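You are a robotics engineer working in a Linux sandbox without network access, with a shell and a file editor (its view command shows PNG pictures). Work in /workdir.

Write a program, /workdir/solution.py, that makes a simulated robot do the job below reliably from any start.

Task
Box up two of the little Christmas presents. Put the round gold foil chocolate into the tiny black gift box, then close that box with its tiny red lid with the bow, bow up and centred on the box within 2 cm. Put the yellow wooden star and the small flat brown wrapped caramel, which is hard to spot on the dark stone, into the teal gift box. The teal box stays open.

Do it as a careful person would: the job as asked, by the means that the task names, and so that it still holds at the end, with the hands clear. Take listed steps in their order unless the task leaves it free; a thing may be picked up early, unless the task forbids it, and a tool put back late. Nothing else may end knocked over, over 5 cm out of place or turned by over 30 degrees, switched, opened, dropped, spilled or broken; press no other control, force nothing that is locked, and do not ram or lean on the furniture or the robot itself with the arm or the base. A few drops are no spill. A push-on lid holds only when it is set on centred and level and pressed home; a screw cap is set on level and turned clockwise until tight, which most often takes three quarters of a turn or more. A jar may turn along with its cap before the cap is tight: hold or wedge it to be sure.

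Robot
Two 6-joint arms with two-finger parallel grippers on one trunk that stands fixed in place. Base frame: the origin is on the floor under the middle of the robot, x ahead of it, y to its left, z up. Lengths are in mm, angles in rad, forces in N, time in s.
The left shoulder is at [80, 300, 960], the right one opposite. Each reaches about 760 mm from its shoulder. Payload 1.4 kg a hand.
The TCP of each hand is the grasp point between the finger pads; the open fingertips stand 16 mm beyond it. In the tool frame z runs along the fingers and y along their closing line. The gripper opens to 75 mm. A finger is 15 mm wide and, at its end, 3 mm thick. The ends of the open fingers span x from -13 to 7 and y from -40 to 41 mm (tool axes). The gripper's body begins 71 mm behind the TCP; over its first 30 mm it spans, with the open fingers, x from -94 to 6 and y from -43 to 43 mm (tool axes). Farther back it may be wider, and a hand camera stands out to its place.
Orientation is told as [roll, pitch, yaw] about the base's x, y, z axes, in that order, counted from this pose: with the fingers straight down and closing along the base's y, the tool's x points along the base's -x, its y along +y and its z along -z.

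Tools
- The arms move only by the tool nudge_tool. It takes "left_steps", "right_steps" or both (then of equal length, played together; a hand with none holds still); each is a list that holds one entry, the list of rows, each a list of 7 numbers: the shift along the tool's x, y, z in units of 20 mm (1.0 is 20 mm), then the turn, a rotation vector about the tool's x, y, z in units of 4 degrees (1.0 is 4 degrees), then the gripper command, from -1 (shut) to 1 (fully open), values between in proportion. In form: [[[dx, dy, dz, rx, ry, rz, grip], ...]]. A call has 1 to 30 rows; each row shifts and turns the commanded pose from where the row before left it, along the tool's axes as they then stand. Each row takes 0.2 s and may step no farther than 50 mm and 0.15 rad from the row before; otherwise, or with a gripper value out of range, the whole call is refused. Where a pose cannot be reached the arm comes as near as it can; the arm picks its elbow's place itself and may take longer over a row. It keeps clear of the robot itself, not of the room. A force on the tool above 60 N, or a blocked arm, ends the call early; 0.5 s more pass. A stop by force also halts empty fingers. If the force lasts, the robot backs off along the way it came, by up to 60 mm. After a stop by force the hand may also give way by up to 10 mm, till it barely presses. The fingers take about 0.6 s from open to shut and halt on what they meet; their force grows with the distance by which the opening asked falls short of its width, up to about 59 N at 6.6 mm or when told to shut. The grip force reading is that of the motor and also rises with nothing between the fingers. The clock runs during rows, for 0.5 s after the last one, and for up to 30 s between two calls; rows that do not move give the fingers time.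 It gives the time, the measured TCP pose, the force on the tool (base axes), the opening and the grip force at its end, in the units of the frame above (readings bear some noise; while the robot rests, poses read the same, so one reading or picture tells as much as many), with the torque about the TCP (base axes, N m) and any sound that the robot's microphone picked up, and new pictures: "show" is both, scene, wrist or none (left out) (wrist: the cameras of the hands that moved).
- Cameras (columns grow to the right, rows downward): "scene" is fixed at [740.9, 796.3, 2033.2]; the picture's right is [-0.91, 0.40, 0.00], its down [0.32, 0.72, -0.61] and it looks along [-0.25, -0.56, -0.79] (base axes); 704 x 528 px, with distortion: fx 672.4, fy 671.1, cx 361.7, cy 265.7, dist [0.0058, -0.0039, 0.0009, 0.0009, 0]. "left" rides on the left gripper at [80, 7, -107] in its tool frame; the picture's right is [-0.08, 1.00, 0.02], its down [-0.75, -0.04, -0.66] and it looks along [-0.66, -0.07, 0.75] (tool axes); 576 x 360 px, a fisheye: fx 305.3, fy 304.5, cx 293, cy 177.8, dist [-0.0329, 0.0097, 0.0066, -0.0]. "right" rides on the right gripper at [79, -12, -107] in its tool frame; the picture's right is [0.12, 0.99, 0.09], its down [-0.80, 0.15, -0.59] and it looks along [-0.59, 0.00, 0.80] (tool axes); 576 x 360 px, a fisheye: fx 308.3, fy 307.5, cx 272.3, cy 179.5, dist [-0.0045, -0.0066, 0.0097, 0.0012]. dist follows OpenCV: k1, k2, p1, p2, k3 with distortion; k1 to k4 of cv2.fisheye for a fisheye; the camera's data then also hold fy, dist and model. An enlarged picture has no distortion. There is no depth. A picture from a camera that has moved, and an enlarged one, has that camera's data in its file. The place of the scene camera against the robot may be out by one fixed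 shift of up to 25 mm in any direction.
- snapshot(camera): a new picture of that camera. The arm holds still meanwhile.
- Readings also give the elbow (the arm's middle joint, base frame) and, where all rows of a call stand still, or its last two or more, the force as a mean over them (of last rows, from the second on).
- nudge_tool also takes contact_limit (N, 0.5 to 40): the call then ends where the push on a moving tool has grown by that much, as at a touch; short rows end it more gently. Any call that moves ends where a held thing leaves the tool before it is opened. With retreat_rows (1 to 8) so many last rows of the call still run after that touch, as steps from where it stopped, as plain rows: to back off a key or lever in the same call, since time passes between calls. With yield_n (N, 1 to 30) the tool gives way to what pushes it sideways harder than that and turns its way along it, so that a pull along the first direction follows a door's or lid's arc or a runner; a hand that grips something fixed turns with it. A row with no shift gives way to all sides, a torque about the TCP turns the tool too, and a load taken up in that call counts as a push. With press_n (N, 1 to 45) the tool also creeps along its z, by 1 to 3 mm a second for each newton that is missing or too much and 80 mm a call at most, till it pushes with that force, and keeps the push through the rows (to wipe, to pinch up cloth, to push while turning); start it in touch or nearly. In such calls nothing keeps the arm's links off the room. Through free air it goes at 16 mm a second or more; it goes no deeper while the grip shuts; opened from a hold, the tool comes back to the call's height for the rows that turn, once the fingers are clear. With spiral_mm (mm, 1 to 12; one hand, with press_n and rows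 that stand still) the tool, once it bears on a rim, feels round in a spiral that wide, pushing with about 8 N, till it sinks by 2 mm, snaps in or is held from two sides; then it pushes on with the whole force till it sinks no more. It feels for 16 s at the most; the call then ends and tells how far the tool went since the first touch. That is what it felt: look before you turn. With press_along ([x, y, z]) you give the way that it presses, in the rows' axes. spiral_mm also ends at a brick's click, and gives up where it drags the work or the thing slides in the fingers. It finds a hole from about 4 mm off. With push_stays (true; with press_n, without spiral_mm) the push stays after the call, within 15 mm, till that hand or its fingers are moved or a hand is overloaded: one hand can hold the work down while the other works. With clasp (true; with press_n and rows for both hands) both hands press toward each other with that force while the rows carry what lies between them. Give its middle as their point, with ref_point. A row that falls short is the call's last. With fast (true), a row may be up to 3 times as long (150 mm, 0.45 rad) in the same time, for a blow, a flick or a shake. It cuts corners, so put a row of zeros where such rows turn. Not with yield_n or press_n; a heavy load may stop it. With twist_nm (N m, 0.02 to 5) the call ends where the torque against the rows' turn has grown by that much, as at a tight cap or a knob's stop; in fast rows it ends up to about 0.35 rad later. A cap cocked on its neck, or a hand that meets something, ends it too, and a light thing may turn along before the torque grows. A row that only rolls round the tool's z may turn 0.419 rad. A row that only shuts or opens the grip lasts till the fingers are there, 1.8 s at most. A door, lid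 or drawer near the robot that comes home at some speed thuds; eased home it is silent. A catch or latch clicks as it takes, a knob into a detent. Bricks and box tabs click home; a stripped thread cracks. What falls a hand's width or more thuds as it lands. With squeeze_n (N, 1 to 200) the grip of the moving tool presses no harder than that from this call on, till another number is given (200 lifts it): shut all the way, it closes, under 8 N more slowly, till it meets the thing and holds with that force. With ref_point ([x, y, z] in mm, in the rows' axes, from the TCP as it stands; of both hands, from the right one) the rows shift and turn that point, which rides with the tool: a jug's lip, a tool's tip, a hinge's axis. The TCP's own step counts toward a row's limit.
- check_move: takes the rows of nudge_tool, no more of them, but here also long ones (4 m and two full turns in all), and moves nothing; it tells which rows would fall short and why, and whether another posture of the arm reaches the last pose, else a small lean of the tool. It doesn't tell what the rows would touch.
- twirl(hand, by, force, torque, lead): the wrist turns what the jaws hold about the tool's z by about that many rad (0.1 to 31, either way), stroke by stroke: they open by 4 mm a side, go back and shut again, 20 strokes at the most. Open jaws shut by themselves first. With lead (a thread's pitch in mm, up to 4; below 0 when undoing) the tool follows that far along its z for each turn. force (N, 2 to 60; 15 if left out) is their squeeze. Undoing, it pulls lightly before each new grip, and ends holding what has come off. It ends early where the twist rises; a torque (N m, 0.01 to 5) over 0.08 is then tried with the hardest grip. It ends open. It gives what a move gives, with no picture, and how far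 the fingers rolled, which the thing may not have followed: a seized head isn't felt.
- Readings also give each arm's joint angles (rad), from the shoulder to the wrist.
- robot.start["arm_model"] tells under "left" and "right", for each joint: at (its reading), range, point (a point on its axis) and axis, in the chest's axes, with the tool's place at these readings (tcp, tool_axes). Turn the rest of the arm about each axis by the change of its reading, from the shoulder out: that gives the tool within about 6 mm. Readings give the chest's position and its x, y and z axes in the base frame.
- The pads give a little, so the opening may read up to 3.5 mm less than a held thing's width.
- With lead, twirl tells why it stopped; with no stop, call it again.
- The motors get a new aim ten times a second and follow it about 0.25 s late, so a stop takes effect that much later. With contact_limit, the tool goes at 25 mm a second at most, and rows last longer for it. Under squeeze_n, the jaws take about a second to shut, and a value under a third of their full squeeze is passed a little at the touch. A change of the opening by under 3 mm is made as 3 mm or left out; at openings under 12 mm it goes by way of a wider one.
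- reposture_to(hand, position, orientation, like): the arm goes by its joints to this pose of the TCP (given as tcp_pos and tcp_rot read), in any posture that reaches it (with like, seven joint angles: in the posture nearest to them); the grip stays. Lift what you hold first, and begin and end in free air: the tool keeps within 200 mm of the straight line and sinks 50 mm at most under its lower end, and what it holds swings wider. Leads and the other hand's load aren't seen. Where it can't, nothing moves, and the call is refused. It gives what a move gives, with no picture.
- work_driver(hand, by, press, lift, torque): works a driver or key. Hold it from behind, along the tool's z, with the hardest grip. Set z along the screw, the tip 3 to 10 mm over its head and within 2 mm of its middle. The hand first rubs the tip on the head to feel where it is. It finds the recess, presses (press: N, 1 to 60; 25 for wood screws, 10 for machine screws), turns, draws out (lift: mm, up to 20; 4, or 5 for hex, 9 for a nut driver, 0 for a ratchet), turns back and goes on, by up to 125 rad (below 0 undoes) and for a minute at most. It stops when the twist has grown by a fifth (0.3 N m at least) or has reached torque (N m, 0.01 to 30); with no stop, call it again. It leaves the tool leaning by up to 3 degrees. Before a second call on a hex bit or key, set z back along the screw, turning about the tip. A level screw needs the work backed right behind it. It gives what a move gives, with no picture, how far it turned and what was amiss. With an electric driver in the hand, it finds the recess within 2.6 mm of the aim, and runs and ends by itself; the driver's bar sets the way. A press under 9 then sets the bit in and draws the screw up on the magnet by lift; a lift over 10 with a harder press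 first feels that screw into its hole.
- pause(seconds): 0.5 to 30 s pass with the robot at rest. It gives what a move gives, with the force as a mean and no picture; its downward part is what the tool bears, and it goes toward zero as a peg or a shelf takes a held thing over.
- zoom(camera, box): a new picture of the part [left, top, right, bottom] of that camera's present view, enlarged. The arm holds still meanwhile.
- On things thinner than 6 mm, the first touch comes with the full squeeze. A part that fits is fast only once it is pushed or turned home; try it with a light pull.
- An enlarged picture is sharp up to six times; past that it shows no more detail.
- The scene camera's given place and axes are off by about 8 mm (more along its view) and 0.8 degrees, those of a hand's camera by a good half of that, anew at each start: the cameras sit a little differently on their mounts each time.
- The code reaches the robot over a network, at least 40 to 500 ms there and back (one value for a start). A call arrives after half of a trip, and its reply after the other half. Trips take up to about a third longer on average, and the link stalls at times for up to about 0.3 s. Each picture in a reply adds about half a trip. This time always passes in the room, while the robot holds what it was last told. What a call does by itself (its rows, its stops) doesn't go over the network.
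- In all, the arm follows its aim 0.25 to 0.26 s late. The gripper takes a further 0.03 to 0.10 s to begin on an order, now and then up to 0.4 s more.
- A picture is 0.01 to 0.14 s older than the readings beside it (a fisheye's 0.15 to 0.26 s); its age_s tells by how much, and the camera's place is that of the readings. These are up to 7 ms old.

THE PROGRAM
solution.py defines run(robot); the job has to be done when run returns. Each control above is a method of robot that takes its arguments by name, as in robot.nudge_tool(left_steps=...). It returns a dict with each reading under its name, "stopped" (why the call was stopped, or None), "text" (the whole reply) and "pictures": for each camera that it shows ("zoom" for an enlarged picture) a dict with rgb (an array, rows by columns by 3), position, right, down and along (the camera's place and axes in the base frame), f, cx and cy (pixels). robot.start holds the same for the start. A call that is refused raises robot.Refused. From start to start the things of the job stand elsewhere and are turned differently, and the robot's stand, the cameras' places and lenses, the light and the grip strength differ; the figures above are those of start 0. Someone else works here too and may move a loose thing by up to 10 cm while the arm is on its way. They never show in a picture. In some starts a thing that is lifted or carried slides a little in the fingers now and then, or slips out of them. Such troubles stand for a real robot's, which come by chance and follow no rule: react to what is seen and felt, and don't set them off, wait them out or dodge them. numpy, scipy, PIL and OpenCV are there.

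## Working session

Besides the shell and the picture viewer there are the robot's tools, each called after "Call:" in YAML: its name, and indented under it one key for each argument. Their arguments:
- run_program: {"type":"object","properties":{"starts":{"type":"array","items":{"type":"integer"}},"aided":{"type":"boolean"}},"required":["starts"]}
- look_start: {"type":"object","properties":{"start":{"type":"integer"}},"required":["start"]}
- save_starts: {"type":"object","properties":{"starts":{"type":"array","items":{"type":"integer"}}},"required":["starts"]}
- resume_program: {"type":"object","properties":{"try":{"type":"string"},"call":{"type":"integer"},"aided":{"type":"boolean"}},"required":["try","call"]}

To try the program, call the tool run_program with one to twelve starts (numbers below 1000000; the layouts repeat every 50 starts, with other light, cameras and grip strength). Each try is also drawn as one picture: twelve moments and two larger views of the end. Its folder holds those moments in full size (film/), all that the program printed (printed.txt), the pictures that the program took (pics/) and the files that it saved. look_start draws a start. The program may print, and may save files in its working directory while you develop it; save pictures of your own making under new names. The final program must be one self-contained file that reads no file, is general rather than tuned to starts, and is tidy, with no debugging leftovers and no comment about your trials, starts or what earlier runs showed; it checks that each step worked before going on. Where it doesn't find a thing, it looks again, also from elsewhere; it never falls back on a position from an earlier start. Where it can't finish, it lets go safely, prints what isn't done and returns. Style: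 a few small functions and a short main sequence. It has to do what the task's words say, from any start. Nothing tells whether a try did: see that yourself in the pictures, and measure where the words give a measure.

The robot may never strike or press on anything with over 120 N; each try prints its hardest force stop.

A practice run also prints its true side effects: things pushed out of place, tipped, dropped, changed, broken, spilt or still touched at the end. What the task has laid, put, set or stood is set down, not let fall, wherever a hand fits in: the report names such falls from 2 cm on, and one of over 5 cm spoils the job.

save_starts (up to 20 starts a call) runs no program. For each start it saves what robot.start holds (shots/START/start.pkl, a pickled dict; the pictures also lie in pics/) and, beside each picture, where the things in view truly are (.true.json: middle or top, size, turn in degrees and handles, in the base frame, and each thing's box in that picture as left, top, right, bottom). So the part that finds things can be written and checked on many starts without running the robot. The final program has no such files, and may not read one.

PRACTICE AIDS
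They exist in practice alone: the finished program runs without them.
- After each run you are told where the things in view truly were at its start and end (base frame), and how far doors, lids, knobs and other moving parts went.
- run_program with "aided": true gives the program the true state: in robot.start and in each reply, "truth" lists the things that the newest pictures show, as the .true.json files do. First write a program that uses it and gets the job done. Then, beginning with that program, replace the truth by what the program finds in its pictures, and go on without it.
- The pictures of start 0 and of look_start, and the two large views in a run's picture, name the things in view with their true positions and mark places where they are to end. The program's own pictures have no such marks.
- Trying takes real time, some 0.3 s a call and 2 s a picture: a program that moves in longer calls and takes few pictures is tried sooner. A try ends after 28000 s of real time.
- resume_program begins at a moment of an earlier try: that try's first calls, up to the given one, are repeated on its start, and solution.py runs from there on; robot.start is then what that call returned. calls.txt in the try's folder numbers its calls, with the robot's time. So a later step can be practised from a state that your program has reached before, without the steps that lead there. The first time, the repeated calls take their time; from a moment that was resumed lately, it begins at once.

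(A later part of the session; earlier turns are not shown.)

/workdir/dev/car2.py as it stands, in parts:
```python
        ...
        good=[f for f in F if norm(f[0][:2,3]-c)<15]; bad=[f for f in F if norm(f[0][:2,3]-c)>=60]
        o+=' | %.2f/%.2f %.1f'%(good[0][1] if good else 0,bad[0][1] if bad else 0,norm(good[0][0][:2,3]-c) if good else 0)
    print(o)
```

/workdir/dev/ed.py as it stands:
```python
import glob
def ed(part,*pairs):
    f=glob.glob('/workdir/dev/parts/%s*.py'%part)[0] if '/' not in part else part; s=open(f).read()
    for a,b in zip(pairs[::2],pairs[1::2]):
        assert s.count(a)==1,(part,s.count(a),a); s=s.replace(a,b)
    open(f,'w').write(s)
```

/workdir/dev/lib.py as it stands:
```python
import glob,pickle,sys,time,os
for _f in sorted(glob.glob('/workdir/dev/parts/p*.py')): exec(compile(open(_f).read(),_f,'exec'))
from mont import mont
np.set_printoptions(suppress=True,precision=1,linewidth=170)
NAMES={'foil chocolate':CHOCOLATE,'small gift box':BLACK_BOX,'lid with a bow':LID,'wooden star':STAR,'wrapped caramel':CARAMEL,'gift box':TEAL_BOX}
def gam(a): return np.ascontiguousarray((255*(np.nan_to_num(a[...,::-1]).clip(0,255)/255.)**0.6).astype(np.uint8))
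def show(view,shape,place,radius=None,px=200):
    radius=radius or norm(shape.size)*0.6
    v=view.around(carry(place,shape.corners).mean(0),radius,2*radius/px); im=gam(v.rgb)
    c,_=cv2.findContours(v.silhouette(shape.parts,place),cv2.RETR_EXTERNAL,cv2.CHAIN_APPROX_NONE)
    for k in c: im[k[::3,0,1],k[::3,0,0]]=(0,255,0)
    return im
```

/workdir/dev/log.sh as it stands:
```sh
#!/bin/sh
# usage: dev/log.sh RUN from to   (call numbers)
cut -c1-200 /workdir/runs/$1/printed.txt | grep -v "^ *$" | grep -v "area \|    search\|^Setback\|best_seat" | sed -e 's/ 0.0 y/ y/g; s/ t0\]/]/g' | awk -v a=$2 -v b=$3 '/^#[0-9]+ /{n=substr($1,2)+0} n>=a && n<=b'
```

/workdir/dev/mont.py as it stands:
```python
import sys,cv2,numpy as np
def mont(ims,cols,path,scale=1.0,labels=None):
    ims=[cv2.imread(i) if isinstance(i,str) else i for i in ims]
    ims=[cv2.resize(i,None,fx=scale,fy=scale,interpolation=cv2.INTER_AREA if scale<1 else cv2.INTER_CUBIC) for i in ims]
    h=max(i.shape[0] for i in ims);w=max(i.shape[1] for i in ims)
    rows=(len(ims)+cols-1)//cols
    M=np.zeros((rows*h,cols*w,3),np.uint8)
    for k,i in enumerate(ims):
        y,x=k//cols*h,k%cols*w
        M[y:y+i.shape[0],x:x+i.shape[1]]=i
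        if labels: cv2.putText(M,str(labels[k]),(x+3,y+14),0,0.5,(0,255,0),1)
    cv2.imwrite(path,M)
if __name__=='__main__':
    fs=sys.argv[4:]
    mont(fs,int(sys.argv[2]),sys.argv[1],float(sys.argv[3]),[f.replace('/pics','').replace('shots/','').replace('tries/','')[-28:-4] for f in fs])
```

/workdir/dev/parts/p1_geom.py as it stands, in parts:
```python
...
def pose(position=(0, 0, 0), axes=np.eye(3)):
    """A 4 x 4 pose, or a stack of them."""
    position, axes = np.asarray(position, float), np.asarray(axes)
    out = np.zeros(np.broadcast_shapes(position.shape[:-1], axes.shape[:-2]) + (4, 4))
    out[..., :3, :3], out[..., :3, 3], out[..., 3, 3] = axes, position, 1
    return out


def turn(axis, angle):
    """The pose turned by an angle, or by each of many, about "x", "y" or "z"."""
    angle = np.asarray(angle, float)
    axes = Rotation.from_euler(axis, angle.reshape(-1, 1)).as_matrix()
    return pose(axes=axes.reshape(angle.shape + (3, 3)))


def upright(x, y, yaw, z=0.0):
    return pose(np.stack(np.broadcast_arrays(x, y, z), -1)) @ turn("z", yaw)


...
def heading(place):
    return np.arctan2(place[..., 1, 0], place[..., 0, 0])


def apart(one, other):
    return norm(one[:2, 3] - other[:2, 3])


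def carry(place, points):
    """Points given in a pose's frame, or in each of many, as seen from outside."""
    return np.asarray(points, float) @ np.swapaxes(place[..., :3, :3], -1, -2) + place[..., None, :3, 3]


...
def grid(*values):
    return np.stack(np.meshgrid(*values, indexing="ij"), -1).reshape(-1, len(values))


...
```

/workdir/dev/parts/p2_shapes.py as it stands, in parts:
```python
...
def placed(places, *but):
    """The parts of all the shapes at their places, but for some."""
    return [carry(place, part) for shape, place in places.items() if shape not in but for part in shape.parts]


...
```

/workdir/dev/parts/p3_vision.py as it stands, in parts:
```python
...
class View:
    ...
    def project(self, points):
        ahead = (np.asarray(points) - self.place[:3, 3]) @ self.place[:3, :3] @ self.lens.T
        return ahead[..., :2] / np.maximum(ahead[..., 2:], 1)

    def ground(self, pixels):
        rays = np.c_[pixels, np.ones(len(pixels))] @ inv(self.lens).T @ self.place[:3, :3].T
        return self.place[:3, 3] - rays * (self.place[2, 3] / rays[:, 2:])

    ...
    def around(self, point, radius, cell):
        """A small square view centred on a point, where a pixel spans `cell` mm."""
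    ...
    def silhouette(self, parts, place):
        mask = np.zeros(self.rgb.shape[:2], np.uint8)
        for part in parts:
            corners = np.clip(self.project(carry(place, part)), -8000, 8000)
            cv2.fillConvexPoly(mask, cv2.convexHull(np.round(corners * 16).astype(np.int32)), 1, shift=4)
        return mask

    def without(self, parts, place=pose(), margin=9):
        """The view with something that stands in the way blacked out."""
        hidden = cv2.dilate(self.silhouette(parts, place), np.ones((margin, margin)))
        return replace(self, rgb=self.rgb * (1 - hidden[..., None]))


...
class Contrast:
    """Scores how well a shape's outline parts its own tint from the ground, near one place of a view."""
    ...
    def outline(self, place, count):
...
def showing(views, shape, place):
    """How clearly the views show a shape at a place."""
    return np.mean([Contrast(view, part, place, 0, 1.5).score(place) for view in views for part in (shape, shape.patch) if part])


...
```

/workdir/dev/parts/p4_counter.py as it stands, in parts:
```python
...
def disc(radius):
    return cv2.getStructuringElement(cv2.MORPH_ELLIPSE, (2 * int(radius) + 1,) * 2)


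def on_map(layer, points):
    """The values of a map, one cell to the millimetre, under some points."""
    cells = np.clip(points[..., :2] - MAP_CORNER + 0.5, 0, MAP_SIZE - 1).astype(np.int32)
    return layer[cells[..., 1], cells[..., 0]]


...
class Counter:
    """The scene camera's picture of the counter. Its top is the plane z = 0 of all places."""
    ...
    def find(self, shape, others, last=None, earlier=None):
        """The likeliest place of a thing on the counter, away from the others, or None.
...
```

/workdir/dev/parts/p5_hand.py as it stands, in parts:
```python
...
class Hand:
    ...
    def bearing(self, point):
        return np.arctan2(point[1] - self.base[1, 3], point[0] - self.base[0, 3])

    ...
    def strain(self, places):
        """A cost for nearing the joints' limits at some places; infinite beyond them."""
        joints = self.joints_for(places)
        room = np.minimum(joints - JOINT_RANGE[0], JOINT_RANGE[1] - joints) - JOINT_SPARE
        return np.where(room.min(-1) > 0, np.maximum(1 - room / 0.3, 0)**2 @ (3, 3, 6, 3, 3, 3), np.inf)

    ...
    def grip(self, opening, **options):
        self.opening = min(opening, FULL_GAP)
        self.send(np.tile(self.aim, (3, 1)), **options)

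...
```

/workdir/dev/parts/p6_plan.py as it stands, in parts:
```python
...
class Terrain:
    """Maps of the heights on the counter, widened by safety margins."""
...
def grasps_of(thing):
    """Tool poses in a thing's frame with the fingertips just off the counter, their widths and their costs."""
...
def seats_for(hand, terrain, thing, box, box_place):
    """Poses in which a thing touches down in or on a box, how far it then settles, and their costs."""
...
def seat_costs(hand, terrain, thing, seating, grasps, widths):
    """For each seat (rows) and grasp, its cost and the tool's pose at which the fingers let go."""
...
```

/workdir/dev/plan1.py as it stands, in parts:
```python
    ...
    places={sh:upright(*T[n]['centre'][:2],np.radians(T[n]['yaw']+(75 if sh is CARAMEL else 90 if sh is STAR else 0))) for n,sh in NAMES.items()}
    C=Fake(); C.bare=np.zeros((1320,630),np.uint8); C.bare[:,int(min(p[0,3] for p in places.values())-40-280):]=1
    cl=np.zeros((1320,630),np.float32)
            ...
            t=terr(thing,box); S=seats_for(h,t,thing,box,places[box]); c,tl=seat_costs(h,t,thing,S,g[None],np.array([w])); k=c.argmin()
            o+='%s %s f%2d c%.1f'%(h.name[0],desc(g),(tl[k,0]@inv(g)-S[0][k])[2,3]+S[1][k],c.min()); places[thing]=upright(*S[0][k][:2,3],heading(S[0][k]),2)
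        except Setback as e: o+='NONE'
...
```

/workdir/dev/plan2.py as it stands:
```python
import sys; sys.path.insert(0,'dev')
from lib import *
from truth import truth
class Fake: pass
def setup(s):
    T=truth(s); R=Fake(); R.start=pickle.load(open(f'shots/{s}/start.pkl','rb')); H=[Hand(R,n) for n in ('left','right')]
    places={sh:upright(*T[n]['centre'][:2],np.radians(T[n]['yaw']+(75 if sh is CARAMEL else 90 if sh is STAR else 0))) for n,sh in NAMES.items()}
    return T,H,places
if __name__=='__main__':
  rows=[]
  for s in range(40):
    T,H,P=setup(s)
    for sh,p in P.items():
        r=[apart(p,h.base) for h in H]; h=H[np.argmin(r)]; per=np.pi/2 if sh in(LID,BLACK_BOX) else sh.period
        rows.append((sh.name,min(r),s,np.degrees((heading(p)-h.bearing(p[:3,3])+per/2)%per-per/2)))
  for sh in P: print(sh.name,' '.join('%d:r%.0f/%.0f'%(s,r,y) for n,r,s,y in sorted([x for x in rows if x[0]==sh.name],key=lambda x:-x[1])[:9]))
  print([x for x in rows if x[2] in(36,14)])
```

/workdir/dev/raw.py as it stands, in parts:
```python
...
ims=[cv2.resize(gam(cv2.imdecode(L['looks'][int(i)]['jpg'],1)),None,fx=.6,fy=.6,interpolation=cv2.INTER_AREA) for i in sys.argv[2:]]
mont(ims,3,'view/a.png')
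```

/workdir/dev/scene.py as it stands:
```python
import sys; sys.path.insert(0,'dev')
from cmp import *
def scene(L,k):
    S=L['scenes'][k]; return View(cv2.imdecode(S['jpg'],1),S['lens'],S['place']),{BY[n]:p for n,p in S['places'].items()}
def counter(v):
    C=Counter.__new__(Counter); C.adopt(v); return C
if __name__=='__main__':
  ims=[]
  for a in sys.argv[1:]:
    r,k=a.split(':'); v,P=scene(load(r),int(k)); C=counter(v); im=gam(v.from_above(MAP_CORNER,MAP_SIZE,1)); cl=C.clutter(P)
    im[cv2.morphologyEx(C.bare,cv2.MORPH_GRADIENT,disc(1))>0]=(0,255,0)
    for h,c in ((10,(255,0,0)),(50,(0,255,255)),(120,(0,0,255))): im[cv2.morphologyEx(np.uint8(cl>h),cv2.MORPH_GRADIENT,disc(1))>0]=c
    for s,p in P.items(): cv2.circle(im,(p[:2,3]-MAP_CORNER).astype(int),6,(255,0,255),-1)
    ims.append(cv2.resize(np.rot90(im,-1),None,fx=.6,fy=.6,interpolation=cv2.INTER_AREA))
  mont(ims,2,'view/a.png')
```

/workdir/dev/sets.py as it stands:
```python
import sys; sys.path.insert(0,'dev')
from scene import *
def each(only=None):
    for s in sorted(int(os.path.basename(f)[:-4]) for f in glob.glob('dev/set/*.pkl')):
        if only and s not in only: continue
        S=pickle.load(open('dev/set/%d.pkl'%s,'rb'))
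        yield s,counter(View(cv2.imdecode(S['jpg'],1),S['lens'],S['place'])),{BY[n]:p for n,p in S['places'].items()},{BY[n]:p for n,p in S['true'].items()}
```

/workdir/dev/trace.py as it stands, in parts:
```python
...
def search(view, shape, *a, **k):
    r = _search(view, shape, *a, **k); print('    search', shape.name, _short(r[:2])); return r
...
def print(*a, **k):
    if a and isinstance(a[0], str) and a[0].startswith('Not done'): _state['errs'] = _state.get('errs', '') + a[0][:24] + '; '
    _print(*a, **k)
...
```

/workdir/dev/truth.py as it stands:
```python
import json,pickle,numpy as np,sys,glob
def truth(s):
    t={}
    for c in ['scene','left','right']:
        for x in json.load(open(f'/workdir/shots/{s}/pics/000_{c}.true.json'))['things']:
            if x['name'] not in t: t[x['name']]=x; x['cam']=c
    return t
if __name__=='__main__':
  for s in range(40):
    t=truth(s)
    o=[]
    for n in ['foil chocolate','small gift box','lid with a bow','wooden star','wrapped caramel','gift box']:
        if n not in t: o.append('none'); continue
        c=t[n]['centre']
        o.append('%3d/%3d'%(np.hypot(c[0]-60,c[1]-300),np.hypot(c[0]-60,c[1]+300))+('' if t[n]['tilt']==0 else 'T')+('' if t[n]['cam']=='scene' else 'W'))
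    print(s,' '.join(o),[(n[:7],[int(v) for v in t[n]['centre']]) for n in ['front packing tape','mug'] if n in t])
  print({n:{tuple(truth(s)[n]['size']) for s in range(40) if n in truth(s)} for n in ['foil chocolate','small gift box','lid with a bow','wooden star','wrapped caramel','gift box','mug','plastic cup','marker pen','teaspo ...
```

```bash
cd /workdir && cp -r dev/parts dev/parts_v2 && python3 - <<'E'
import sys; sys.path.insert(0,'dev')
from ed import ed
ed('p2','''    pinch: float = np.inf  # how far the fingers may close beyond the touch
''','''    closing: tuple = ()    # for a soft thing, the steps by which the fingers close, counted from its width
''','squeeze=5, pinch=5, slack=20','squeeze=5, closing=(5, 1.5, -1.7, -5), slack=20')
ed('p7','''        hand.grip(max(width - thing.pinch, 0), squeeze_n=thing.squeeze)
''','''        for step in thing.closing or [-width]:
            hand.grip(width + step, squeeze_n=thing.squeeze)
''')
ed('p3','''def sample(image, pixels):''','''def crinkles(view, shape, place):
    """How much more fine detail a view shows on a thing than around it."""
    view = view.around(carry(place, shape.corners).mean(0), shape.radius + 20, 0.7)
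    grey, inside = np.log(view.rgb.mean(2) + 6), view.silhouette(shape.parts, place)
    detail = abs(cv2.GaussianBlur(grey, (5, 5), 0.9) - cv2.GaussianBlur(grey, (9, 9), 2.2))
    outside = cv2.dilate(inside, disc(22)) > cv2.dilate(inside, disc(10))
    return np.nan_to_num(np.nanmedian(detail[inside > 0]) / np.nanmedian(detail[outside]))


def sample(image, pixels):''')
ed('p4','''        seen = self.view.ground(self.view.project(spots))
''','''        top = cv2.fillConvexPoly(0 * self.bare, cv2.convexHull(cv2.findNonZero(self.bare)), 1)
        spots = spots[on_map(top, spots) > 0]
        seen = self.view.ground(self.view.project(spots))
''','''            return score + 0.4 * np.mean(outside > inside)''','''            return score + 0.4 * np.mean(outside > inside) + 0.15 * shape.glossy * min(crinkles(view, shape, place), 2.2)''',
'search(view, shape, spots, 7)','search(view, shape, spots, 20 if shape.glossy else 7)')
E
cat > dev/find3.py <<'E'
import sys; sys.path.insert(0,'dev')
from sets import *
import lib, builtins
G=Counter.find.__globals__
rec={}
def mx(*a,**k):
    if 'key' in k: rec['l']=sorted([(k['key'](f),f) for f in a[0]],key=lambda x:-x[0])
    return builtins.max(*a,**k)
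G['max']=mx
for s,C,P,T in each():
    if s%2!=int(sys.argv[1]): continue
    others={}; o='%2d'%s
    for shape in (TEAL_BOX, STAR, LID, BLACK_BOX, CHOCOLATE, CARAMEL):
        t=P[shape] if shape is TEAL_BOX else T[shape]
        t0=time.time(); rec['l']=[]; p=C.find(shape,others)
        good=[m for m,f in rec['l'] if apart(f[0],t)<12]; bad=[m for m,f in rec['l'] if apart(f[0],t)>=12]
        m=builtins.max(good,default=0)-builtins.max(bad,default=0)
        if shape is CARAMEL or m<0.25: o+=' | %s d%.0f margin %.2f (%.1fs)'%(shape.name,-1 if p is None else apart(p,t),m,time.time()-t0)
        others[shape]=P[shape]
    print(o,flush=True)
E
(OMP_NUM_THREADS=1 python3 dev/find3.py 0 > /tmp/a0 2>&1 & OMP_NUM_THREADS=1 python3 dev/find3.py 1 > /tmp/a1 2>&1; wait); sort -n /tmp/a0 /tmp/a1
```

```text
 0 | caramel d4 margin 0.50 (1.0s)
 1 | caramel d4 margin 0.66 (0.9s)
 4 | caramel d2 margin 0.40 (1.0s)
 5 | caramel d7 margin 0.37 (0.8s)
 6 | caramel d5 margin 0.30 (0.8s)
 7 | caramel d2 margin 0.56 (0.8s)
 8 | caramel d3 margin 0.56 (1.0s)
 9 | caramel d3 margin 0.19 (1.0s)
10 | caramel d2 margin 0.39 (1.0s)
12 | caramel d3 margin 0.63 (0.9s)
13 | caramel d2 margin 0.61 (1.0s)
14 | caramel d1 margin 0.18 (0.8s)
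15 | caramel d2 margin 0.24 (0.9s)
16 | caramel d2 margin 0.22 (1.0s)
17 | caramel d5 margin 0.34 (0.9s)
18 | caramel d1 margin 0.48 (0.9s)
19 | caramel d3 margin 0.62 (0.9s)
20 | caramel d1 margin 0.38 (1.1s)
21 | caramel d2 margin 0.43 (0.9s)
22 | caramel d3 margin 0.76 (0.8s)
23 | caramel d4 margin 0.36 (1.0s)
24 | caramel d2 margin 0.60 (0.9s)
25 | caramel d3 margin 0.45 (1.0s)
26 | caramel d3 margin 0.41 (0.8s)
27 | caramel d2 margin 0.31 (1.0s)
28 | caramel d2 margin 0.29 (1.0s)
29 | caramel d6 margin 0.14 (1.1s)
30 | caramel d2 margin 0.54 (0.9s)
31 | caramel d2 margin 0.44 (1.0s)
32 | caramel d3 margin 0.70 (0.8s)
33 | caramel d1 margin 0.48 (0.8s)
34 | caramel d6 margin 0.27 (1.1s)
35 | caramel d4 margin 0.56 (0.9s)
36 | caramel d5 margin 0.37 (1.0s)
37 | caramel d5 margin 0.62 (0.6s)
38 | caramel d2 margin 0.58 (1.0s)
39 | caramel d6 margin 0.11 (0.8s)
51 | caramel d2 margin 0.52 (1.0s)
55 | caramel d1 margin 0.41 (0.9s)
64 | caramel d5 margin 0.34 (0.9s)
69 | caramel d5 margin 0.54 (1.0s)
72 | caramel d4 margin 0.54 (1.0s)
76 | caramel d2 margin 0.44 (0.8s)
80 | caramel d1 margin 0.52 (0.8s)
81 | caramel d22 margin -0.84 (0.8s)
```

```bash
cd /workdir && cat dev/lib.py | head -40; cat > /tmp/v.py <<'E'
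import sys; sys.path.insert(0,'dev')
from sets import *
ims=[]
for s,C,P,T in each([81,31,39,29]):
    others={k:P[k] for k in P if k is not CARAMEL}
    p=C.find(CARAMEL,others)
    v=C.view.around(T[CARAMEL][:3,3],80,0.4); im=np.nan_to_num(v.rgb); im=np.uint8(np.clip(im*2.2,0,255)); raw=im.copy()
    for q,c in((p,(0,255,0)),(T[CARAMEL],(255,0,0))):
        cs,_=cv2.findContours(v.silhouette(CARAMEL.parts,q),cv2.RETR_EXTERNAL,cv2.CHAIN_APPROX_NONE); cv2.drawContours(im,cs,-1,c,1)
    ims.append(np.vstack([raw,im])); print(s,p[:2,3],T[CARAMEL][:2,3])
cv2.imwrite('view/a.png',np.hstack(ims)[...,::-1])
E
python3 /tmp/v.py
```

```text
import glob,pickle,sys,time,os
for _f in sorted(glob.glob('/workdir/dev/parts/p*.py')): exec(compile(open(_f).read(),_f,'exec'))
from mont import mont
np.set_printoptions(suppress=True,precision=1,linewidth=170)
NAMES={'foil chocolate':CHOCOLATE,'small gift box':BLACK_BOX,'lid with a bow':LID,'wooden star':STAR,'wrapped caramel':CARAMEL,'gift box':TEAL_BOX}
def gam(a): return np.ascontiguousarray((255*(np.nan_to_num(a[...,::-1]).clip(0,255)/255.)**0.6).astype(np.uint8))
def show(view,shape,place,radius=None,px=200):
    radius=radius or norm(shape.size)*0.6
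    v=view.around(carry(place,shape.corners).mean(0),radius,2*radius/px); im=gam(v.rgb)
    c,_=cv2.findContours(v.silhouette(shape.parts,place),cv2.RETR_EXTERNAL,cv2.CHAIN_APPROX_NONE)
    for k in c: im[k[::3,0,1],k[::3,0,0]]=(0,255,0)
    return im
29 [390.9 -79.7] [388.5 -85.1]
31 [516.2  50.9] [515.   51.9]
39 [510.1  69.6] [514.5  73.1]
81 [547.6  84.4] [527.6  74. ]
```

View /workdir/view/a.png

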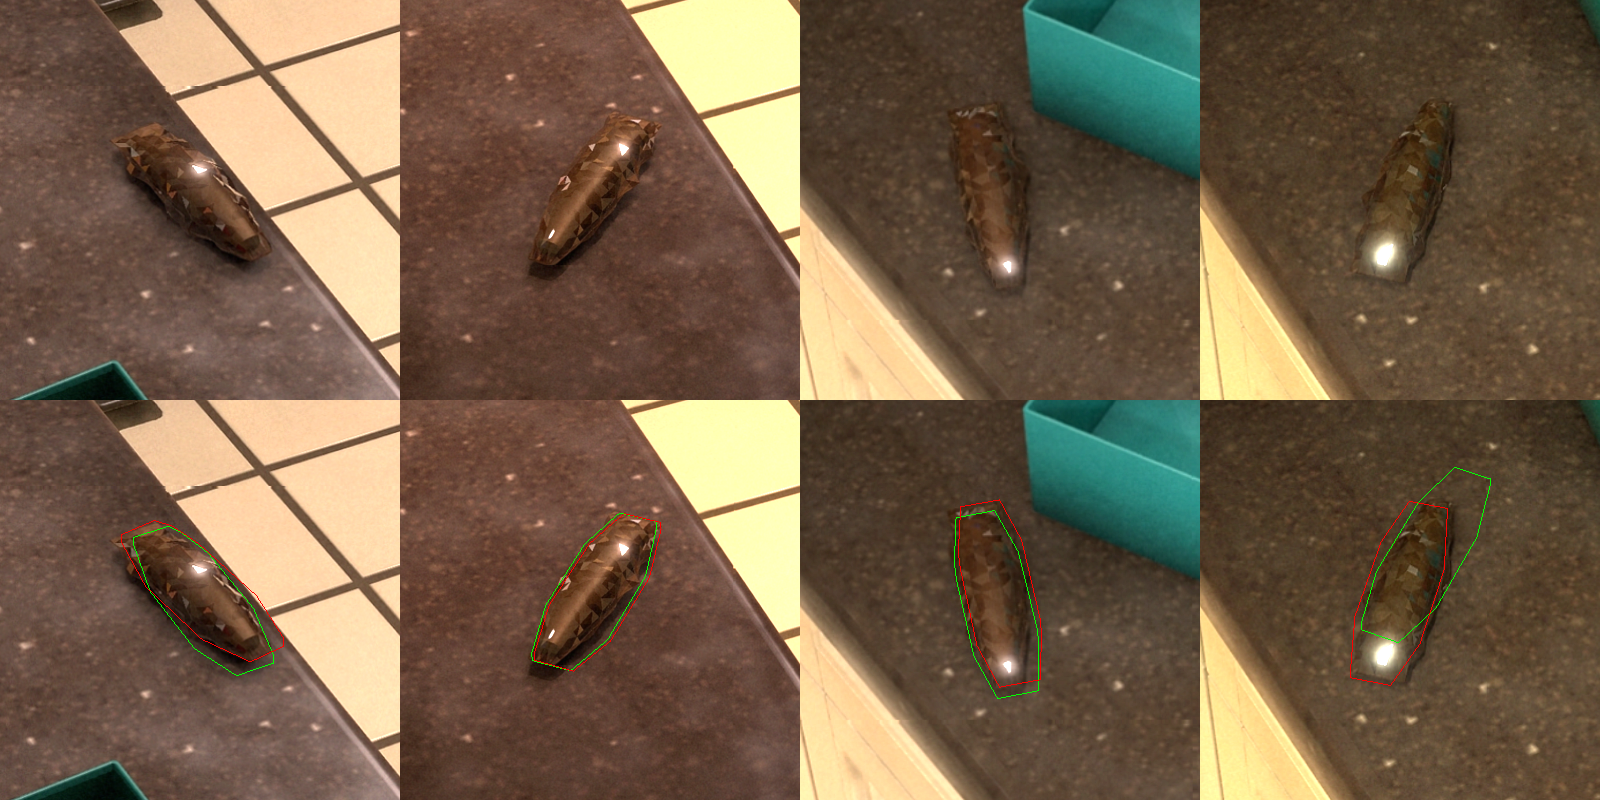

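```bash
cd /workdir && cat > /tmp/v.py <<'E'
import sys; sys.path.insert(0,'dev')
from sets import *
for s,C,P,T in each():
    if s%2!=int(sys.argv[1]): continue
    shape=CARAMEL
    others={k:P[k] for k in P if k is not CARAMEL}
    p=C.find(CARAMEL,others); view=C.view.without(placed(others), margin=3)
    def merit(found):
        place, score = found
        judge = Contrast(C.view, shape, place, 10, 3.0)
        points, inward = judge.outline(place, 60)
        outside, inside = (on_map(C.bare, judge.view.ground(points + way * inward)) for way in (-7, 2))
        return score + 0.4 * np.mean(outside > inside) + 0.15 * shape.glossy * min(crinkles(view, shape, place), 2.2)
    L=[(p,showing([view],shape,p))]+[fit([view],shape,p@pose((d,0,0)),leash=30) for d in (-20,-10,10,20)]
    b=max(L,key=merit)
    def d(q): e=inv(T[shape])@q; return '%5.1f %5.1f %4.0f'%(*e[:2,3],np.degrees((heading(e)+np.pi/2)%np.pi-np.pi/2))
    print('%2d'%s,d(p),'->',d(b[0]), [ '%.2f/%.2f'%(f[1],merit(f)) for f in L] if s==81 else '')
E
(OMP_NUM_THREADS=1 python3 /tmp/v.py 0 > /tmp/a0 2>&1 & OMP_NUM_THREADS=1 python3 /tmp/v.py 1 > /tmp/a1 2>&1; wait); sort -n /tmp/a0 /tmp/a1
```

```text
 0  -0.1  -3.8   -3 ->   0.8  -3.6   -1 
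 1  -2.7  -3.4   -1 ->  -2.7  -3.4   -1 
 4  -0.9  -1.9   -3 ->  -0.9  -1.9   -3 
 5  -6.8  -2.0   -0 ->  -6.8  -2.0   -0 
 6  -4.1  -1.9   -2 ->  -4.1  -1.9   -2 
 7  -1.0  -2.1   -2 ->  -1.0  -2.1   -2 
 8   0.9  -3.1   -4 ->   0.9  -3.1   -4 
 9  -0.3  -3.1   -2 ->  -0.3  -3.1   -2 
10   1.9  -1.6    1 ->   1.9  -1.6    1 
12  -3.2  -0.9   -3 ->  -3.2  -0.9   -3 
13   1.7  -1.5   -4 ->   1.7  -1.5   -4 
14  -0.6  -1.4   -4 ->  -0.6  -1.4   -4 
15   2.1  -0.9    2 ->   4.6  -0.1   -0 
16  -0.6  -1.6   -1 ->  -5.8  -2.0   -3 
17   5.1  -1.8    0 ->  -5.0  -2.2   -1 
18  -0.8  -0.0   -1 ->  -0.8  -0.0   -1 
19  -1.3  -2.6   -2 ->  -1.3  -2.6   -2 
20   0.5   0.1   -2 ->   0.5   0.1   -2 
21  -0.9  -1.9   -0 ->  -0.9  -1.9   -0 
22   0.1  -2.9   -3 ->   0.1  -2.9   -3 
23   1.4  -3.3   -5 ->   1.4  -3.3   -5 
24  -1.8  -0.5   -1 ->  -1.8  -0.5   -1 
25  -1.3  -2.5    2 ->  -0.5  -3.0    0 
26  -0.7  -2.6   -3 ->  -0.6  -2.6   -2 
27   1.4  -1.7   -5 ->   1.4  -1.7   -5 
28   0.9  -1.9   -4 ->   0.9  -1.9   -4 
29   5.1  -3.0   -8 ->   0.1  -3.8   -3 
30  -1.7  -0.9   -1 ->  -1.7  -0.9   -1 
31   0.3  -1.5    1 ->  -0.3  -2.2   -0 
32   0.4  -3.1   -2 ->   0.4  -3.1   -2 
33   0.6  -1.3    3 ->   0.6  -1.3    3 
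34  -5.6  -2.5   -1 ->  -5.6  -2.5   -1 
35  -1.4  -3.4   -2 ->  -1.4  -3.4   -2 
36  -5.2  -1.3   -1 ->  -5.2  -1.3   -1 
37  -3.0  -3.5   -2 ->  -7.2  -2.2   -2 
38  -2.0  -0.5    1 ->  -2.0  -0.5    1 
39   5.1  -2.3    1 -> -12.5  -2.5    1 
51  -1.7  -1.3    0 ->  -1.7  -1.3    0 
55   0.2  -0.9    3 ->   1.0  -1.0    3 
64  -3.8  -2.4   -2 ->  -3.8  -2.4   -2 
69  -4.3  -2.4   -1 ->  -4.3  -2.4   -1 
72  -1.5  -3.6   -1 ->  -1.5  -3.6   -1 
76  -1.9  -1.3   -2 ->  -1.9  -1.3   -2 
80  -1.3  -0.2   -1 ->  -1.3  -0.2   -1 
81  21.8  -5.5  -10 ->  -0.8  -2.5   -3 ['0.41/0.84', '0.46/1.08', '0.39/0.84', '0.33/0.72', '0.29/0.66']
```

```bash
cd /workdir && python3 - <<'E'
import sys; sys.path.insert(0,'dev')
from ed import ed
ed('p4','''        return max(seen, key=merit)[0] if seen else None''','''        if seen and shape.glossy:    # a glint can hide one of its ends
            slid = [fit([view], shape, max(seen, key=merit)[0] @ pose((along, 0, 0)), leash=30) for along in (-20, 20)]
            seen += [(place, score - 0.06) for place, score in slid]
        return max(seen, key=merit)[0] if seen else None''')
E
grep -v "look\|search\|area\|confirm" runs/030_start72/printed.txt | cut -c1-260 | head -70; python3 dev/plan1.py 22
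```

```text
mount left [ 6.3 -1.5 -7.6] off [0.5 0.3 0.4 0.4 0.3]
mount right [ 2.  -2.5 -7.3] off [ 5.1 20.6  0.1  0.3  0.1]
located [('l', 122), ('l', 113), ('l', 91), ('r', 135), ('r', 119), ('r', 86)]
located [('l', 121), ('l', 112), ('l', 91), ('r', 135), ('r', 118), ('r', 87)]
located [('l', 121), ('l', 112), ('l', 91), ('r', 135), ('r', 118), ('r', 87)]
    oversize ((left . [542.5 368.4 122.0 y-173 t35]) (left . [561.9 201.8 121.4 y168 t39]) (left . [542.3 34.4 117.8 y116 t47]) (right . [529.9 -387.0 130.1 y175 t38]) (right . [555.6 -216.6 132.9 y-165 t42])) -> 0.987
#48 take_stock .
  stock teal box[750.5 106.6 0.0 y90 t0] star[688.8 239.4 0.0 y9 t0] lid[575.4 -260.6 0.0 y21 t0] black box[493.2 -127.8 0.0 y88 t0] chocolate[549.3 -97.0 0.0 y9 t0] caramel[593.6 52.1 0.0 y13 t0]
    plan_move (left right) . . chocolate black box . -> (right [-5.1 0.0 20.2 y180 t28] 23 None)
#60 pick . right chocolate [-5.1 0.0 20.2 y180 t28] 23
#67 touch_down . right [544.5 -98.2 20.2 y-171 t28]
    grip 0.0 -> gap 21.8 force 9.3 [544.3 -97.5 19.2 y-171 t28]
#75 seat . right black box
    best_seat . right black box -> [0.0 0.0 12.0 y-90 t0]
    best_seat . right black box -> [0.0 0.0 12.0 y-90 t0]
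#83 touch_down . right [488.4 -127.8 32.7 y177 t28]
#87 release . right 5 55
    grip 26.8 -> gap 26.9 force 0.0 [487.2 -128.1 29.8 y177 t27]
#92 take_stock .
  stock teal box[750.5 106.6 0.0 y-0 t0] star[688.9 239.2 0.0 y10 t0] lid[604.3 -212.9 0.0 y22 t0] black box[493.2 -127.9 0.0 y88 t0] chocolate*[493.1 -128.0 0.0 y-2 t0] caramel[589.5 50.5 0.0 y12 t0]
    plan_move (left right) . . lid black box . -> (right [-6.7 0.0 19.3 y180 t41] 44 None)
#104 pick . right lid [-6.7 0.0 19.3 y180 t41] 44
#111 touch_down . right [598.2 -215.2 19.3 y-160 t41]
    grip 39.0 -> gap 38.1 force 2.3 [599.1 -215.3 19.2 y-159 t41]
#120 seat . right black box
    best_seat . right black box -> [-0.0 0.0 27.0 y0 t0]
    best_seat . right black box -> [-0.0 0.0 27.0 y0 t0]
#130 touch_down . right [492.9 -134.2 45.9 y-92 t41]
#131 release . right 20 39
    grip 58.1 -> gap 58.1 force 0.1 [491.5 -134.2 45.9 y-93 t41]
#137 take_stock .
  stock teal box[750.5 106.5 0.0 y90 t0] star[688.8 239.3 0.0 y10 t0] lid*[491.2 -129.4 27.0 y86 t0] black box[493.3 -128.6 0.0 y88 t0] chocolate*[493.1 -128.0 0.0 y-2 t0] caramel[589.6 50.5 0.0 y12 t0]
SETBACK #149 no hand can bring the star to the teal box
Setback: no hand can bring the star to the teal box
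#149 recover .
#149 take_stock .
  stock teal box[750.6 106.4 0.0 y-0 t0] star[688.8 239.3 0.0 y9 t0] lid*[491.6 -130.1 27.0 y83 t0] black box[493.4 -128.6 0.0 y88 t0] chocolate*[493.1 -128.0 0.0 y-2 t0] caramel[589.4 50.6 0.0 y12 t0]
SETBACK #161 no hand can bring the star to the teal box
Setback: no hand can bring the star to the teal box
#161 recover .
#161 take_stock .
  stock teal box[750.5 106.6 0.0 y90 t0] star[688.9 239.3 0.0 y9 t0] lid*[491.6 -129.9 27.0 y83 t0] black box[493.4 -128.6 0.0 y88 t0] chocolate*[493.1 -128.0 0.0 y-2 t0] caramel[595.7 51.9 0.0 y12 t0]
SETBACK #173 no hand can bring the star to the teal box
Setback: no hand can bring the star to the teal box
#173 recover .
#173 take_stock .
  stock teal box[750.6 106.4 0.0 y90 t0] star[688.9 239.4 0.0 y9 t0] lid*[491.4 -129.9 27.0 y83 t0] black box[493.4 -128.6 0.0 y88 t0] chocolate*[493.1 -128.0 0.0 y-2 t0] caramel[594.6 51.7 0.0 y14 t0]
SETBACK #185 no hand can bring the star to the teal box
Setback: no hand can bring the star to the teal box
#185 recover .
#185 take_stock .
  stock teal box[750.5 106.5 0.0 y90 t0] star[688.8 239.3 0.0 y9 t0] lid*[491.2 -129.3 27.0 y86 t0] black box[493.3 -128.4 0.0 y88 t0] chocolate*[493.1 -128.0 0.0 y-2 t0] caramel[593.8 51.6 0.0 y14 t0]
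SETBACK #197 no hand can bring the star to the teal box
Setback: no hand can bring the star to the teal box
#197 recover .
#197 take_stock .
  stock teal box[750.6 106.5 0.0 y90 t0] star[688.9 239.2 0.0 y10 t0] lid*[491.3 -129.2 27.0 y83 t0] black box[493.4 -128.5 0.0 y88 t0] chocolate*[493.1 -128.0 0.0 y-2 t0] caramel[594.6 51.9 0.0 y13 t0]
SETBACK #209 no hand can bring the star to the teal box
Setback: no hand can bring the star to the teal box
#209 recover .
#209 take_stock .
  stock teal box[750.5 106.7 0.0 y89 t0] star[688.8 239.2 0.0 y9 t0] lid*[491.2 -129.5 27.0 y85 t0] black box[493.3 -128.5 0.0 y88 t0] chocolate*[493.1 -128.0 0.0 y-2 t0] caramel[594.0 51.6 0.0 y14 t0]
SETBACK #221 no hand can bring the star to the teal box
Setback: no hand can bring the star to the teal box
#221 recover .
#221 take_stock .
  stock teal box[750.5 106.6 0.0 y90 t0] star[688.8 239.3 0.0 y9 t0] lid*[491.4 -129.6 27.0 y84 t0] black box[493.3 -128.5 0.0 y88 t0] chocolate*[493.1 -128.0 0.0 y-2 t0] caramel[593.9 51.6 0.0 y14 t0]
    plan_move (left right) . . caramel teal box . -> (left [-6.7 0.0 19.3 y180 t41] 26 None)
#233 pick . left caramel [-6.7 0.0 19.3 y180 t41] 26
#242 touch_down . left [587.4 50.0 19.3 y-166 t41]
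22 | r lean 27 sl  0 f10 c1.3 | r lean 35 sl  0 f 0 c0.2 | l(lean 40 sl  0)>l lean 45 sl  0 f39 c24.8 | l lean 40 sl  0 f24 c12.5 8s
```

```bash
cd /workdir && dev/log.sh 030_start72 233 275 | cut -c1-200; python3 dev/plan2.py | head -6; ls runs/030_start72; grep -l . runs/0[23]*/ -r --include=*.txt | xargs -n1 basename | sort | uniq -c
```

```text
#233 pick . left caramel [-6.7 0.0 19.3 y180 t41] 26
      look36 [586.7 50.8 76.8 y-163 t45] reg 86 [-0.2  0.2  0.8]
    confirm caramel 0.584 wrist 0.11
      look37 [589.9 49.0 59.1 y-164 t44] reg 92 [ 0.6  0.1 -0.1]
      look38 [589.5 49.3 48.6 y-165 t43] reg 96 [0.1 0.  0. ]
    confirm caramel 0.511 wrist 0.21
#242 touch_down . left [587.4 50.0 19.3 y-166 t41]
      look39 [588.0 49.4 17.5 y-167 t41] reg 81 [ 0.6  0.1 -0.2]
    grip 0.0 -> gap 29.2 force 13.4 [588.1 50.3 17.6 y-167 t41]
      look40 [588.7 49.2 46.8 y-165 t43] reg 103 [-0.4 -0.1 -0.5]
#250 seat . left teal box
      look41 [742.8 105.9 132.9 y164 t76] reg NONE
    confirm teal box () wrist 0.43
      look42 [745.7 105.1 117.9 y163 t75] reg NONE
      look43 [746.9 110.6 110.1 y163 t74] reg NONE
    confirm teal box () wrist 0.64
#256 touch_down . left [748.3 109.0 57.7 y164 t70]
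#259 release . left 5 74.8
    grip 33.9 -> gap 34.0 force 0.1 [747.9 109.0 57.6 y164 t70]
#264 take_stock .
  stock teal box[750.6 106.5 y90] star[688.8 239.3 y9] lid*[491.3 -129.2 27.0 y87] black box[493.4 -128.6 y88] chocolate*[493.1 -128.0 y-2] caramel*[760.8 105.8 y-15
Not done: the star is not in the teal box.
chocolate 30:r706/-0 1:r654/0 5:r642/-2 11:r618/-1 26:r615/1 7:r602/1 18:r592/-3 25:r586/1 36:r581/-2
black box 5:r656/-27 26:r638/-26 13:r637/36 28:r618/-24 23:r611/43 34:r599/20 1:r592/1 30:r582/-39 10:r565/29
lid 14:r650/10 11:r629/-28 35:r624/-9 1:r607/-25 31:r604/-18 7:r597/-8 28:r595/-3 27:r574/-25 15:r569/30
star 26:r690/6 19:r663/-36 22:r638/14 2:r618/30 18:r589/-3 28:r588/-26 9:r581/27 32:r515/29 34:r510/25
caramel 24:r619/54 23:r618/54 35:r608/1 22:r594/39 2:r593/-31 10:r568/56 19:r565/12 36:r559/-66 28:r554/-67
teal box 22:r722/15 30:r692/-10 13:r684/18 31:r679/2 5:r671/17 19:r671/36 35:r667/44 1:r662/30 18:r659/-27
calls.txt
film
film.png
log.pkl
pics
printed.txt
solution.py
     69 calls.txt
     69 printed.txt
```

```bash
cd /workdir && sed -e 's/^    C=Fake()/    h=min(H,key=lambda h:apart(h.base,places[TEAL_BOX])); b=h.bearing(places[TEAL_BOX][:3,3]); places[TEAL_BOX]=pose((-35*np.cos(b),-35*np.sin(b),0))@places[TEAL_BOX]\n    C=Fake()/' dev/plan1.py > dev/plan1b.py; (OMP_NUM_THREADS=1 python3 dev/plan1.py 22 30 13 31 5 19 35 > /tmp/a0 & OMP_NUM_THREADS=1 python3 dev/plan1b.py 22 30 13 31 5 19 35 > /tmp/a1; wait); cut -d'|' -f1,4,5 /tmp/a0 /tmp/a1; for r in runs/0{27_start13,30_start30,30_start80,30_start81,27_start5,30_start55,30_start69,29_start35}; do echo $r; grep "best_seat.*teal\|touch_down.* t[5-9][0-9]" $r/printed.txt | tail -6; done
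```

```text
22 | l(lean 40 sl  0)>l lean 45 sl  0 f39 c24.8 | l lean 40 sl  0 f24 c12.5 8s
30 | l lean 40 sl  4 f25 c13.1 | l lean 35 sl  0 f20 c8.2 5s
13 | l lean 35 sl  4 f17 c8.1 | r(lean 50 sl  0)>l lean 35 sl  9 f17 c6.1 6s
31 | r(lean 27 sl  0)>l lean 52 sl  0 f28 c10.9 | l lean 27 sl -9 f17 c6.5 11s
 5 | r(lean 45 sl  0)>l lean 35 sl  4 f17 c5.6 | l lean 27 sl  0 f17 c5.9 8s
19 | r(lean 54 sl  4)>l lean 35 sl  4 f18 c6.4 | r(lean 35 sl  0)>l lean 40 sl  0 f19 c5.8 10s
35 | l lean 35 sl  4 f19 c6.7 | l lean 40 sl  0 f18 c4.2 6s
22 | l(lean 40 sl  0)>l lean 35 sl  0 f20 c11.3 | l lean 50 sl -9 f21 c8.7 9s
30 | l lean 27 sl  0 f17 c8.2 | l lean 27 sl  0 f16 c4.8 5s
13 | l lean 27 sl  0 f17 c5.8 | r(lean 27 sl  0)>l lean 52 sl  0 f14 c3.9 7s
31 | r(lean 35 sl  0)>l lean 45 sl  0 f24 c7.8 | l lean 27 sl -9 f16 c5.4 12s
 5 | r(lean 45 sl  0)>l lean 27 sl  0 f16 c5.4 | l lean 52 sl  0 f16 c3.0 8s
19 | r(lean 54 sl  4)>l lean 27 sl  0 f17 c5.5 | r(lean 35 sl  0)>l lean 50 sl  0 f15 c1.9 11s
35 | l lean 27 sl -4 f16 c5.4 | l lean 45 sl  0 f10 c2.0 7s
runs/027_start13
    best_seat . left teal box -> [3.6 -8.4 24.1 y19 t29]
    best_seat . left teal box -> [3.6 -8.4 24.1 y19 t29]
#165 touch_down . left [678.5 44.7 51.2 y158 t64]
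    best_seat . left teal box -> [4.0 -8.5 35.1 y-14 t29]
    best_seat . left teal box -> [4.0 -8.5 35.1 y-14 t29]
#251 touch_down . left [657.4 53.2 51.2 y167 t57]
runs/030_start30
    best_seat . left teal box -> [0.9 -12.4 27.5 y37 t43]
    best_seat . left teal box -> [0.9 -12.4 27.5 y37 t43]
#210 touch_down . left [742.7 79.5 60.8 y-159 t69]
    best_seat . left teal box -> [0.7 -4.3 37.4 y89 t29]
    best_seat . left teal box -> [0.7 -4.3 37.4 y89 t29]
#261 touch_down . left [713.9 83.8 53.7 y156 t63]
runs/030_start80
    best_seat . left teal box -> [1.0 1.6 29.8 y-113 t43]
    best_seat . left teal box -> [1.0 1.6 29.8 y-113 t43]
#204 touch_down . left [726.4 98.8 63.6 y-174 t64]
    best_seat . left teal box -> [0.8 -11.2 39.2 y106 t29]
    best_seat . left teal box -> [0.8 -11.2 39.2 y106 t29]
#249 touch_down . left [717.8 92.8 53.4 y171 t64]
runs/030_start81
#315 touch_down . left [562.4 -92.1 17.7 y151 t54]
    best_seat . left teal box -> [-0.0 -2.0 33.7 y15 t14]
    best_seat . left teal box -> [-0.0 -2.0 33.7 y15 t14]
#331 touch_down . left [718.1 98.4 55.6 y158 t68]
runs/027_start5
    best_seat . left teal box -> [3.6 -8.2 24.7 y88 t29]
#236 touch_down . left [718.8 122.1 51.9 y166 t64]
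#266 touch_down . left [551.4 -50.0 20.6 y96 t55]
    best_seat . left teal box -> [-0.0 7.0 36.2 y150 t0]
    best_seat . left teal box -> [-0.0 7.0 36.2 y150 t0]
#282 touch_down . left [697.1 142.0 56.8 y141 t54]
runs/030_start55
    best_seat . left teal box -> [3.7 -1.1 20.5 y165 t29]
    best_seat . left teal box -> [3.7 -1.1 20.5 y165 t29]
#295 touch_down . left [696.6 160.2 51.3 y165 t64]
    best_seat . left teal box -> [4.1 -8.2 34.3 y165 t29]
    best_seat . left teal box -> [4.1 -8.2 34.3 y165 t29]
#343 touch_down . left [669.9 158.7 50.7 y170 t57]
runs/030_start69
    best_seat . left teal box -> [3.0 -2.3 21.9 y72 t29]
    best_seat . left teal box -> [3.0 -2.3 21.9 y72 t29]
#238 touch_down . left [712.3 64.6 52.4 y161 t64]
    best_seat . left teal box -> [1.8 -1.3 40.0 y-45 t14]
    best_seat . left teal box -> [1.8 -1.3 40.0 y-45 t14]
#323 touch_down . left [689.0 72.9 56.1 y149 t55]
runs/029_start35
    best_seat . left teal box -> [2.6 -2.8 25.7 y58 t29]
    best_seat . left teal box -> [2.6 -2.8 25.7 y58 t29]
#170 touch_down . left [693.1 108.7 53.4 y161 t64]
    best_seat . left teal box -> [1.5 -1.6 36.3 y135 t14]
    best_seat . left teal box -> [1.5 -1.6 36.3 y135 t14]
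#218 touch_down . left [670.6 115.5 53.5 y165 t55]
```

```bash
cd /workdir && cat > /tmp/v.py <<'E'
import sys; sys.path.insert(0,'dev')
from plan2 import *
T,H,P=setup(22); h=H[0]
r=np.arange(600,800,2.)
for lean in (40,45,50,55,60,65):
    o=[]
    for side in (-1,1):
        t=upright(60+r,300,0,50)@turn('y',np.pi-np.radians(lean))@turn('z',-side*np.pi/2)@upright(0,-side*(DRAG_GAP/2+3),0,-16)
        o.append(r[np.isfinite(h.strain(t))].max())
        t=upright(60+r,300,0,50)@turn('y',np.pi-np.radians(lean))@turn('z',-side*np.pi/2)@upright(0,-side*3,0,-16)
        o.append(r[np.isfinite(h.strain(t))].max())
    t=upright(60+r,300,0,52)@turn('y',np.pi-np.radians(lean))
    print(lean,o,r[np.isfinite(h.strain(t))].max())
E
python3 /tmp/v.py
```

```text
40 [np.float64(624.0), np.float64(652.0), np.float64(624.0), np.float64(652.0)] 604.0
45 [np.float64(648.0), np.float64(674.0), np.float64(648.0), np.float64(674.0)] 628.0
50 [np.float64(672.0), np.float64(696.0), np.float64(672.0), np.float64(696.0)] 650.0
55 [np.float64(694.0), np.float64(714.0), np.float64(694.0), np.float64(714.0)] 670.0
60 [np.float64(714.0), np.float64(732.0), np.float64(714.0), np.float64(732.0)] 690.0
65 [np.float64(732.0), np.float64(748.0), np.float64(732.0), np.float64(748.0)] 710.0
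```

```bash
cd /workdir && python3 - <<'E'
import sys; sys.path.insert(0,'dev')
from ed import ed
ed('p6','''        outward = hand.bearing(box_place[:3, 3]) - heading(box_place)
        return box_place @ upright(x, y, outward, z) @ turn("y", -tilt) @ turn("z", yaw - outward)''','''        outward = hand.bearing(box_place[:3, 3]) - heading(box_place)
        return box_place @ turn("z", outward) @ upright(x, y, 0, z) @ turn("y", -tilt) @ turn("z", yaw - outward)''',
'''    shifts = [0, -7, 7] if box is TEAL_BOX else [0]
    x, y, yaw, tilt = grid(shifts, shifts, np.arange(24) * np.pi / 12, [0, -0.25, 0.25, 0.5, 0.75]).T
''','''    shifts = ([0, 7, -7, -14, -21], [0, -7, 7]) if box is TEAL_BOX else ([0], [0])
    x, y, yaw, tilt = grid(*shifts, np.arange(24) * np.pi / 12, [0, -0.25, 0.25, 0.5, 0.75, 0.95]).T
''')
E
sed -i 's/-35\*np.cos(b),-35\*np.sin(b)/15*np.cos(b),15*np.sin(b)/' dev/plan1b.py; sed -i "s/f%2d c%.1f'%(h.name\[0\],desc(g),/t%2d f%2d c%.1f'%(h.name[0],desc(g),np.degrees(np.arccos(S[0][k][2,2]-1e-9)),/" dev/plan1.py dev/plan1b.py
(OMP_NUM_THREADS=1 python3 dev/plan1.py 22 30 13 31 5 19 35 > /tmp/a0 & OMP_NUM_THREADS=1 python3 dev/plan1b.py 22 30 13 31 5 19 35 > /tmp/a1; wait); cut -d'|' -f1,4,5 /tmp/a0 /tmp/a1
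```

```text
22 | l(lean 40 sl  0)>l lean 45 sl  0 t28 f39 c24.6 | l lean 40 sl  0 t28 f24 c12.6 10s
30 | l lean 40 sl  4 t28 f25 c13.1 | l lean 35 sl -9 t28 f18 c6.6 7s
13 | l lean 35 sl  4 t28 f17 c8.1 | r(lean 45 sl  0)>l lean 35 sl  0 t28 f18 c6.9 9s
31 | r(lean 27 sl  0)>l lean 52 sl  0 t14 f28 c10.9 | l lean 27 sl -9 t28 f16 c6.0 15s
 5 | r(lean 45 sl  0)>l lean 35 sl  4 t28 f17 c5.6 | l lean 35 sl  0 t28 f18 c7.0 11s
19 | r(lean 54 sl  4)>l lean 35 sl  4 t28 f18 c6.4 | r(lean 35 sl  0)>l lean 40 sl  0 t14 f19 c5.8 15s
35 | l lean 35 sl  4 t28 f19 c6.7 | l lean 40 sl  0 t14 f18 c4.2 9s
22 | l(lean 40 sl  0)>l lean 35 sl -4 t42 f42 c31.8 | l lean 45 sl  0 t28 f38 c19.6 10s
30 | l lean 27 sl  4 t42 f27 c17.4 | l lean 35 sl  0 t28 f21 c9.8 7s
13 | l lean 40 sl  0 t28 f25 c11.8 | r(lean 45 sl  0)>l lean 35 sl  0 t28 f18 c7.6 8s
31 | r(lean 27 sl  0)>l lean 54 sl  0 t14 f30 c14.1 | l lean 35 sl -9 t28 f21 c8.5 14s
 5 | r(lean 20 sl  0)>l lean 54 sl  4 t14 f30 c11.7 | l lean 35 sl  9 t28 f17 c6.2 10s
19 | r(lean 54 sl  4)>l lean 40 sl  0 t28 f25 c10.7 | r(lean 35 sl  0)>l lean 45 sl  0 t14 f23 c7.6 14s
35 | l lean 35 sl  0 t28 f22 c10.5 | l lean 45 sl  0 t14 f21 c5.9 8s
```

```bash
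cd /workdir && cat > /tmp/v.py <<'E'
import sys; sys.path.insert(0,'dev')
from plan2 import *
T,H,P=setup(22); h=H[0]; cl=np.zeros((1320,630),np.float32)
for d in (0,15):
  b=h.bearing(P[TEAL_BOX][:3,3]); box=pose((d*np.cos(b),d*np.sin(b),0))@P[TEAL_BOX]
  for thing in (STAR,CARAMEL):
    t=Terrain(cl,{TEAL_BOX:box},TEAL_BOX); G,W,A=grasps_of(thing); k=(abs(G[:,2,1])<1e-3)&(abs(G[:,1,3])<1); G,W,A=G[k],W[k],A[k]
    S=seats_for(h,t,thing,TEAL_BOX,box); c,tl=seat_costs(h,t,thing,S,G,W)
    for j,g in enumerate(G):
        k=c[:,j].argmin()
        if np.isfinite(c[k,j]): print(d,thing.name,'x%.0f lean%3d'%(g[0,3],np.degrees(np.arctan2(-g[2,0],-g[2,2]))),'t%d f%d c%.1f'%(np.degrees(np.arccos(S[0][k][2,2]-1e-9)),(tl[k,j]@inv(g)-S[0][k])[2,3]+S[1][k],c[k,j]),'mid z %.0f'%carry(tl[k,j]@inv(g),[[0,0,8]])[0,2],'tcp r%.0f z%.0f lean%.0f'%(apart(tl[k,j],h.base),tl[k,j,2,3],np.degrees(np.arccos(-tl[k,j,2,2]))))
E
python3 /tmp/v.py
```

```text
0 star x-28 lean 20 t54 f30 c22.5 mid z 40 tcp r729 z70 lean74
0 star x-27 lean 27 t42 f23 c20.9 mid z 34 tcp r727 z61 lean71
0 star x-26 lean 35 t42 f41 c25.2 mid z 51 tcp r724 z75 lean75
0 star x-25 lean 45 t28 f39 c24.6 mid z 49 tcp r732 z71 lean75
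0 caramel x-7 lean 40 t28 f40 c22.6 mid z 51 tcp r719 z58 lean70
0 caramel x7 lean 40 t28 f40 c22.6 mid z 51 tcp r719 z58 lean70
15 star x-28 lean 20 t54 f30 c25.7 mid z 40 tcp r730 z70 lean74
15 star x-26 lean 35 t42 f42 c32.0 mid z 53 tcp r741 z79 lean78
```

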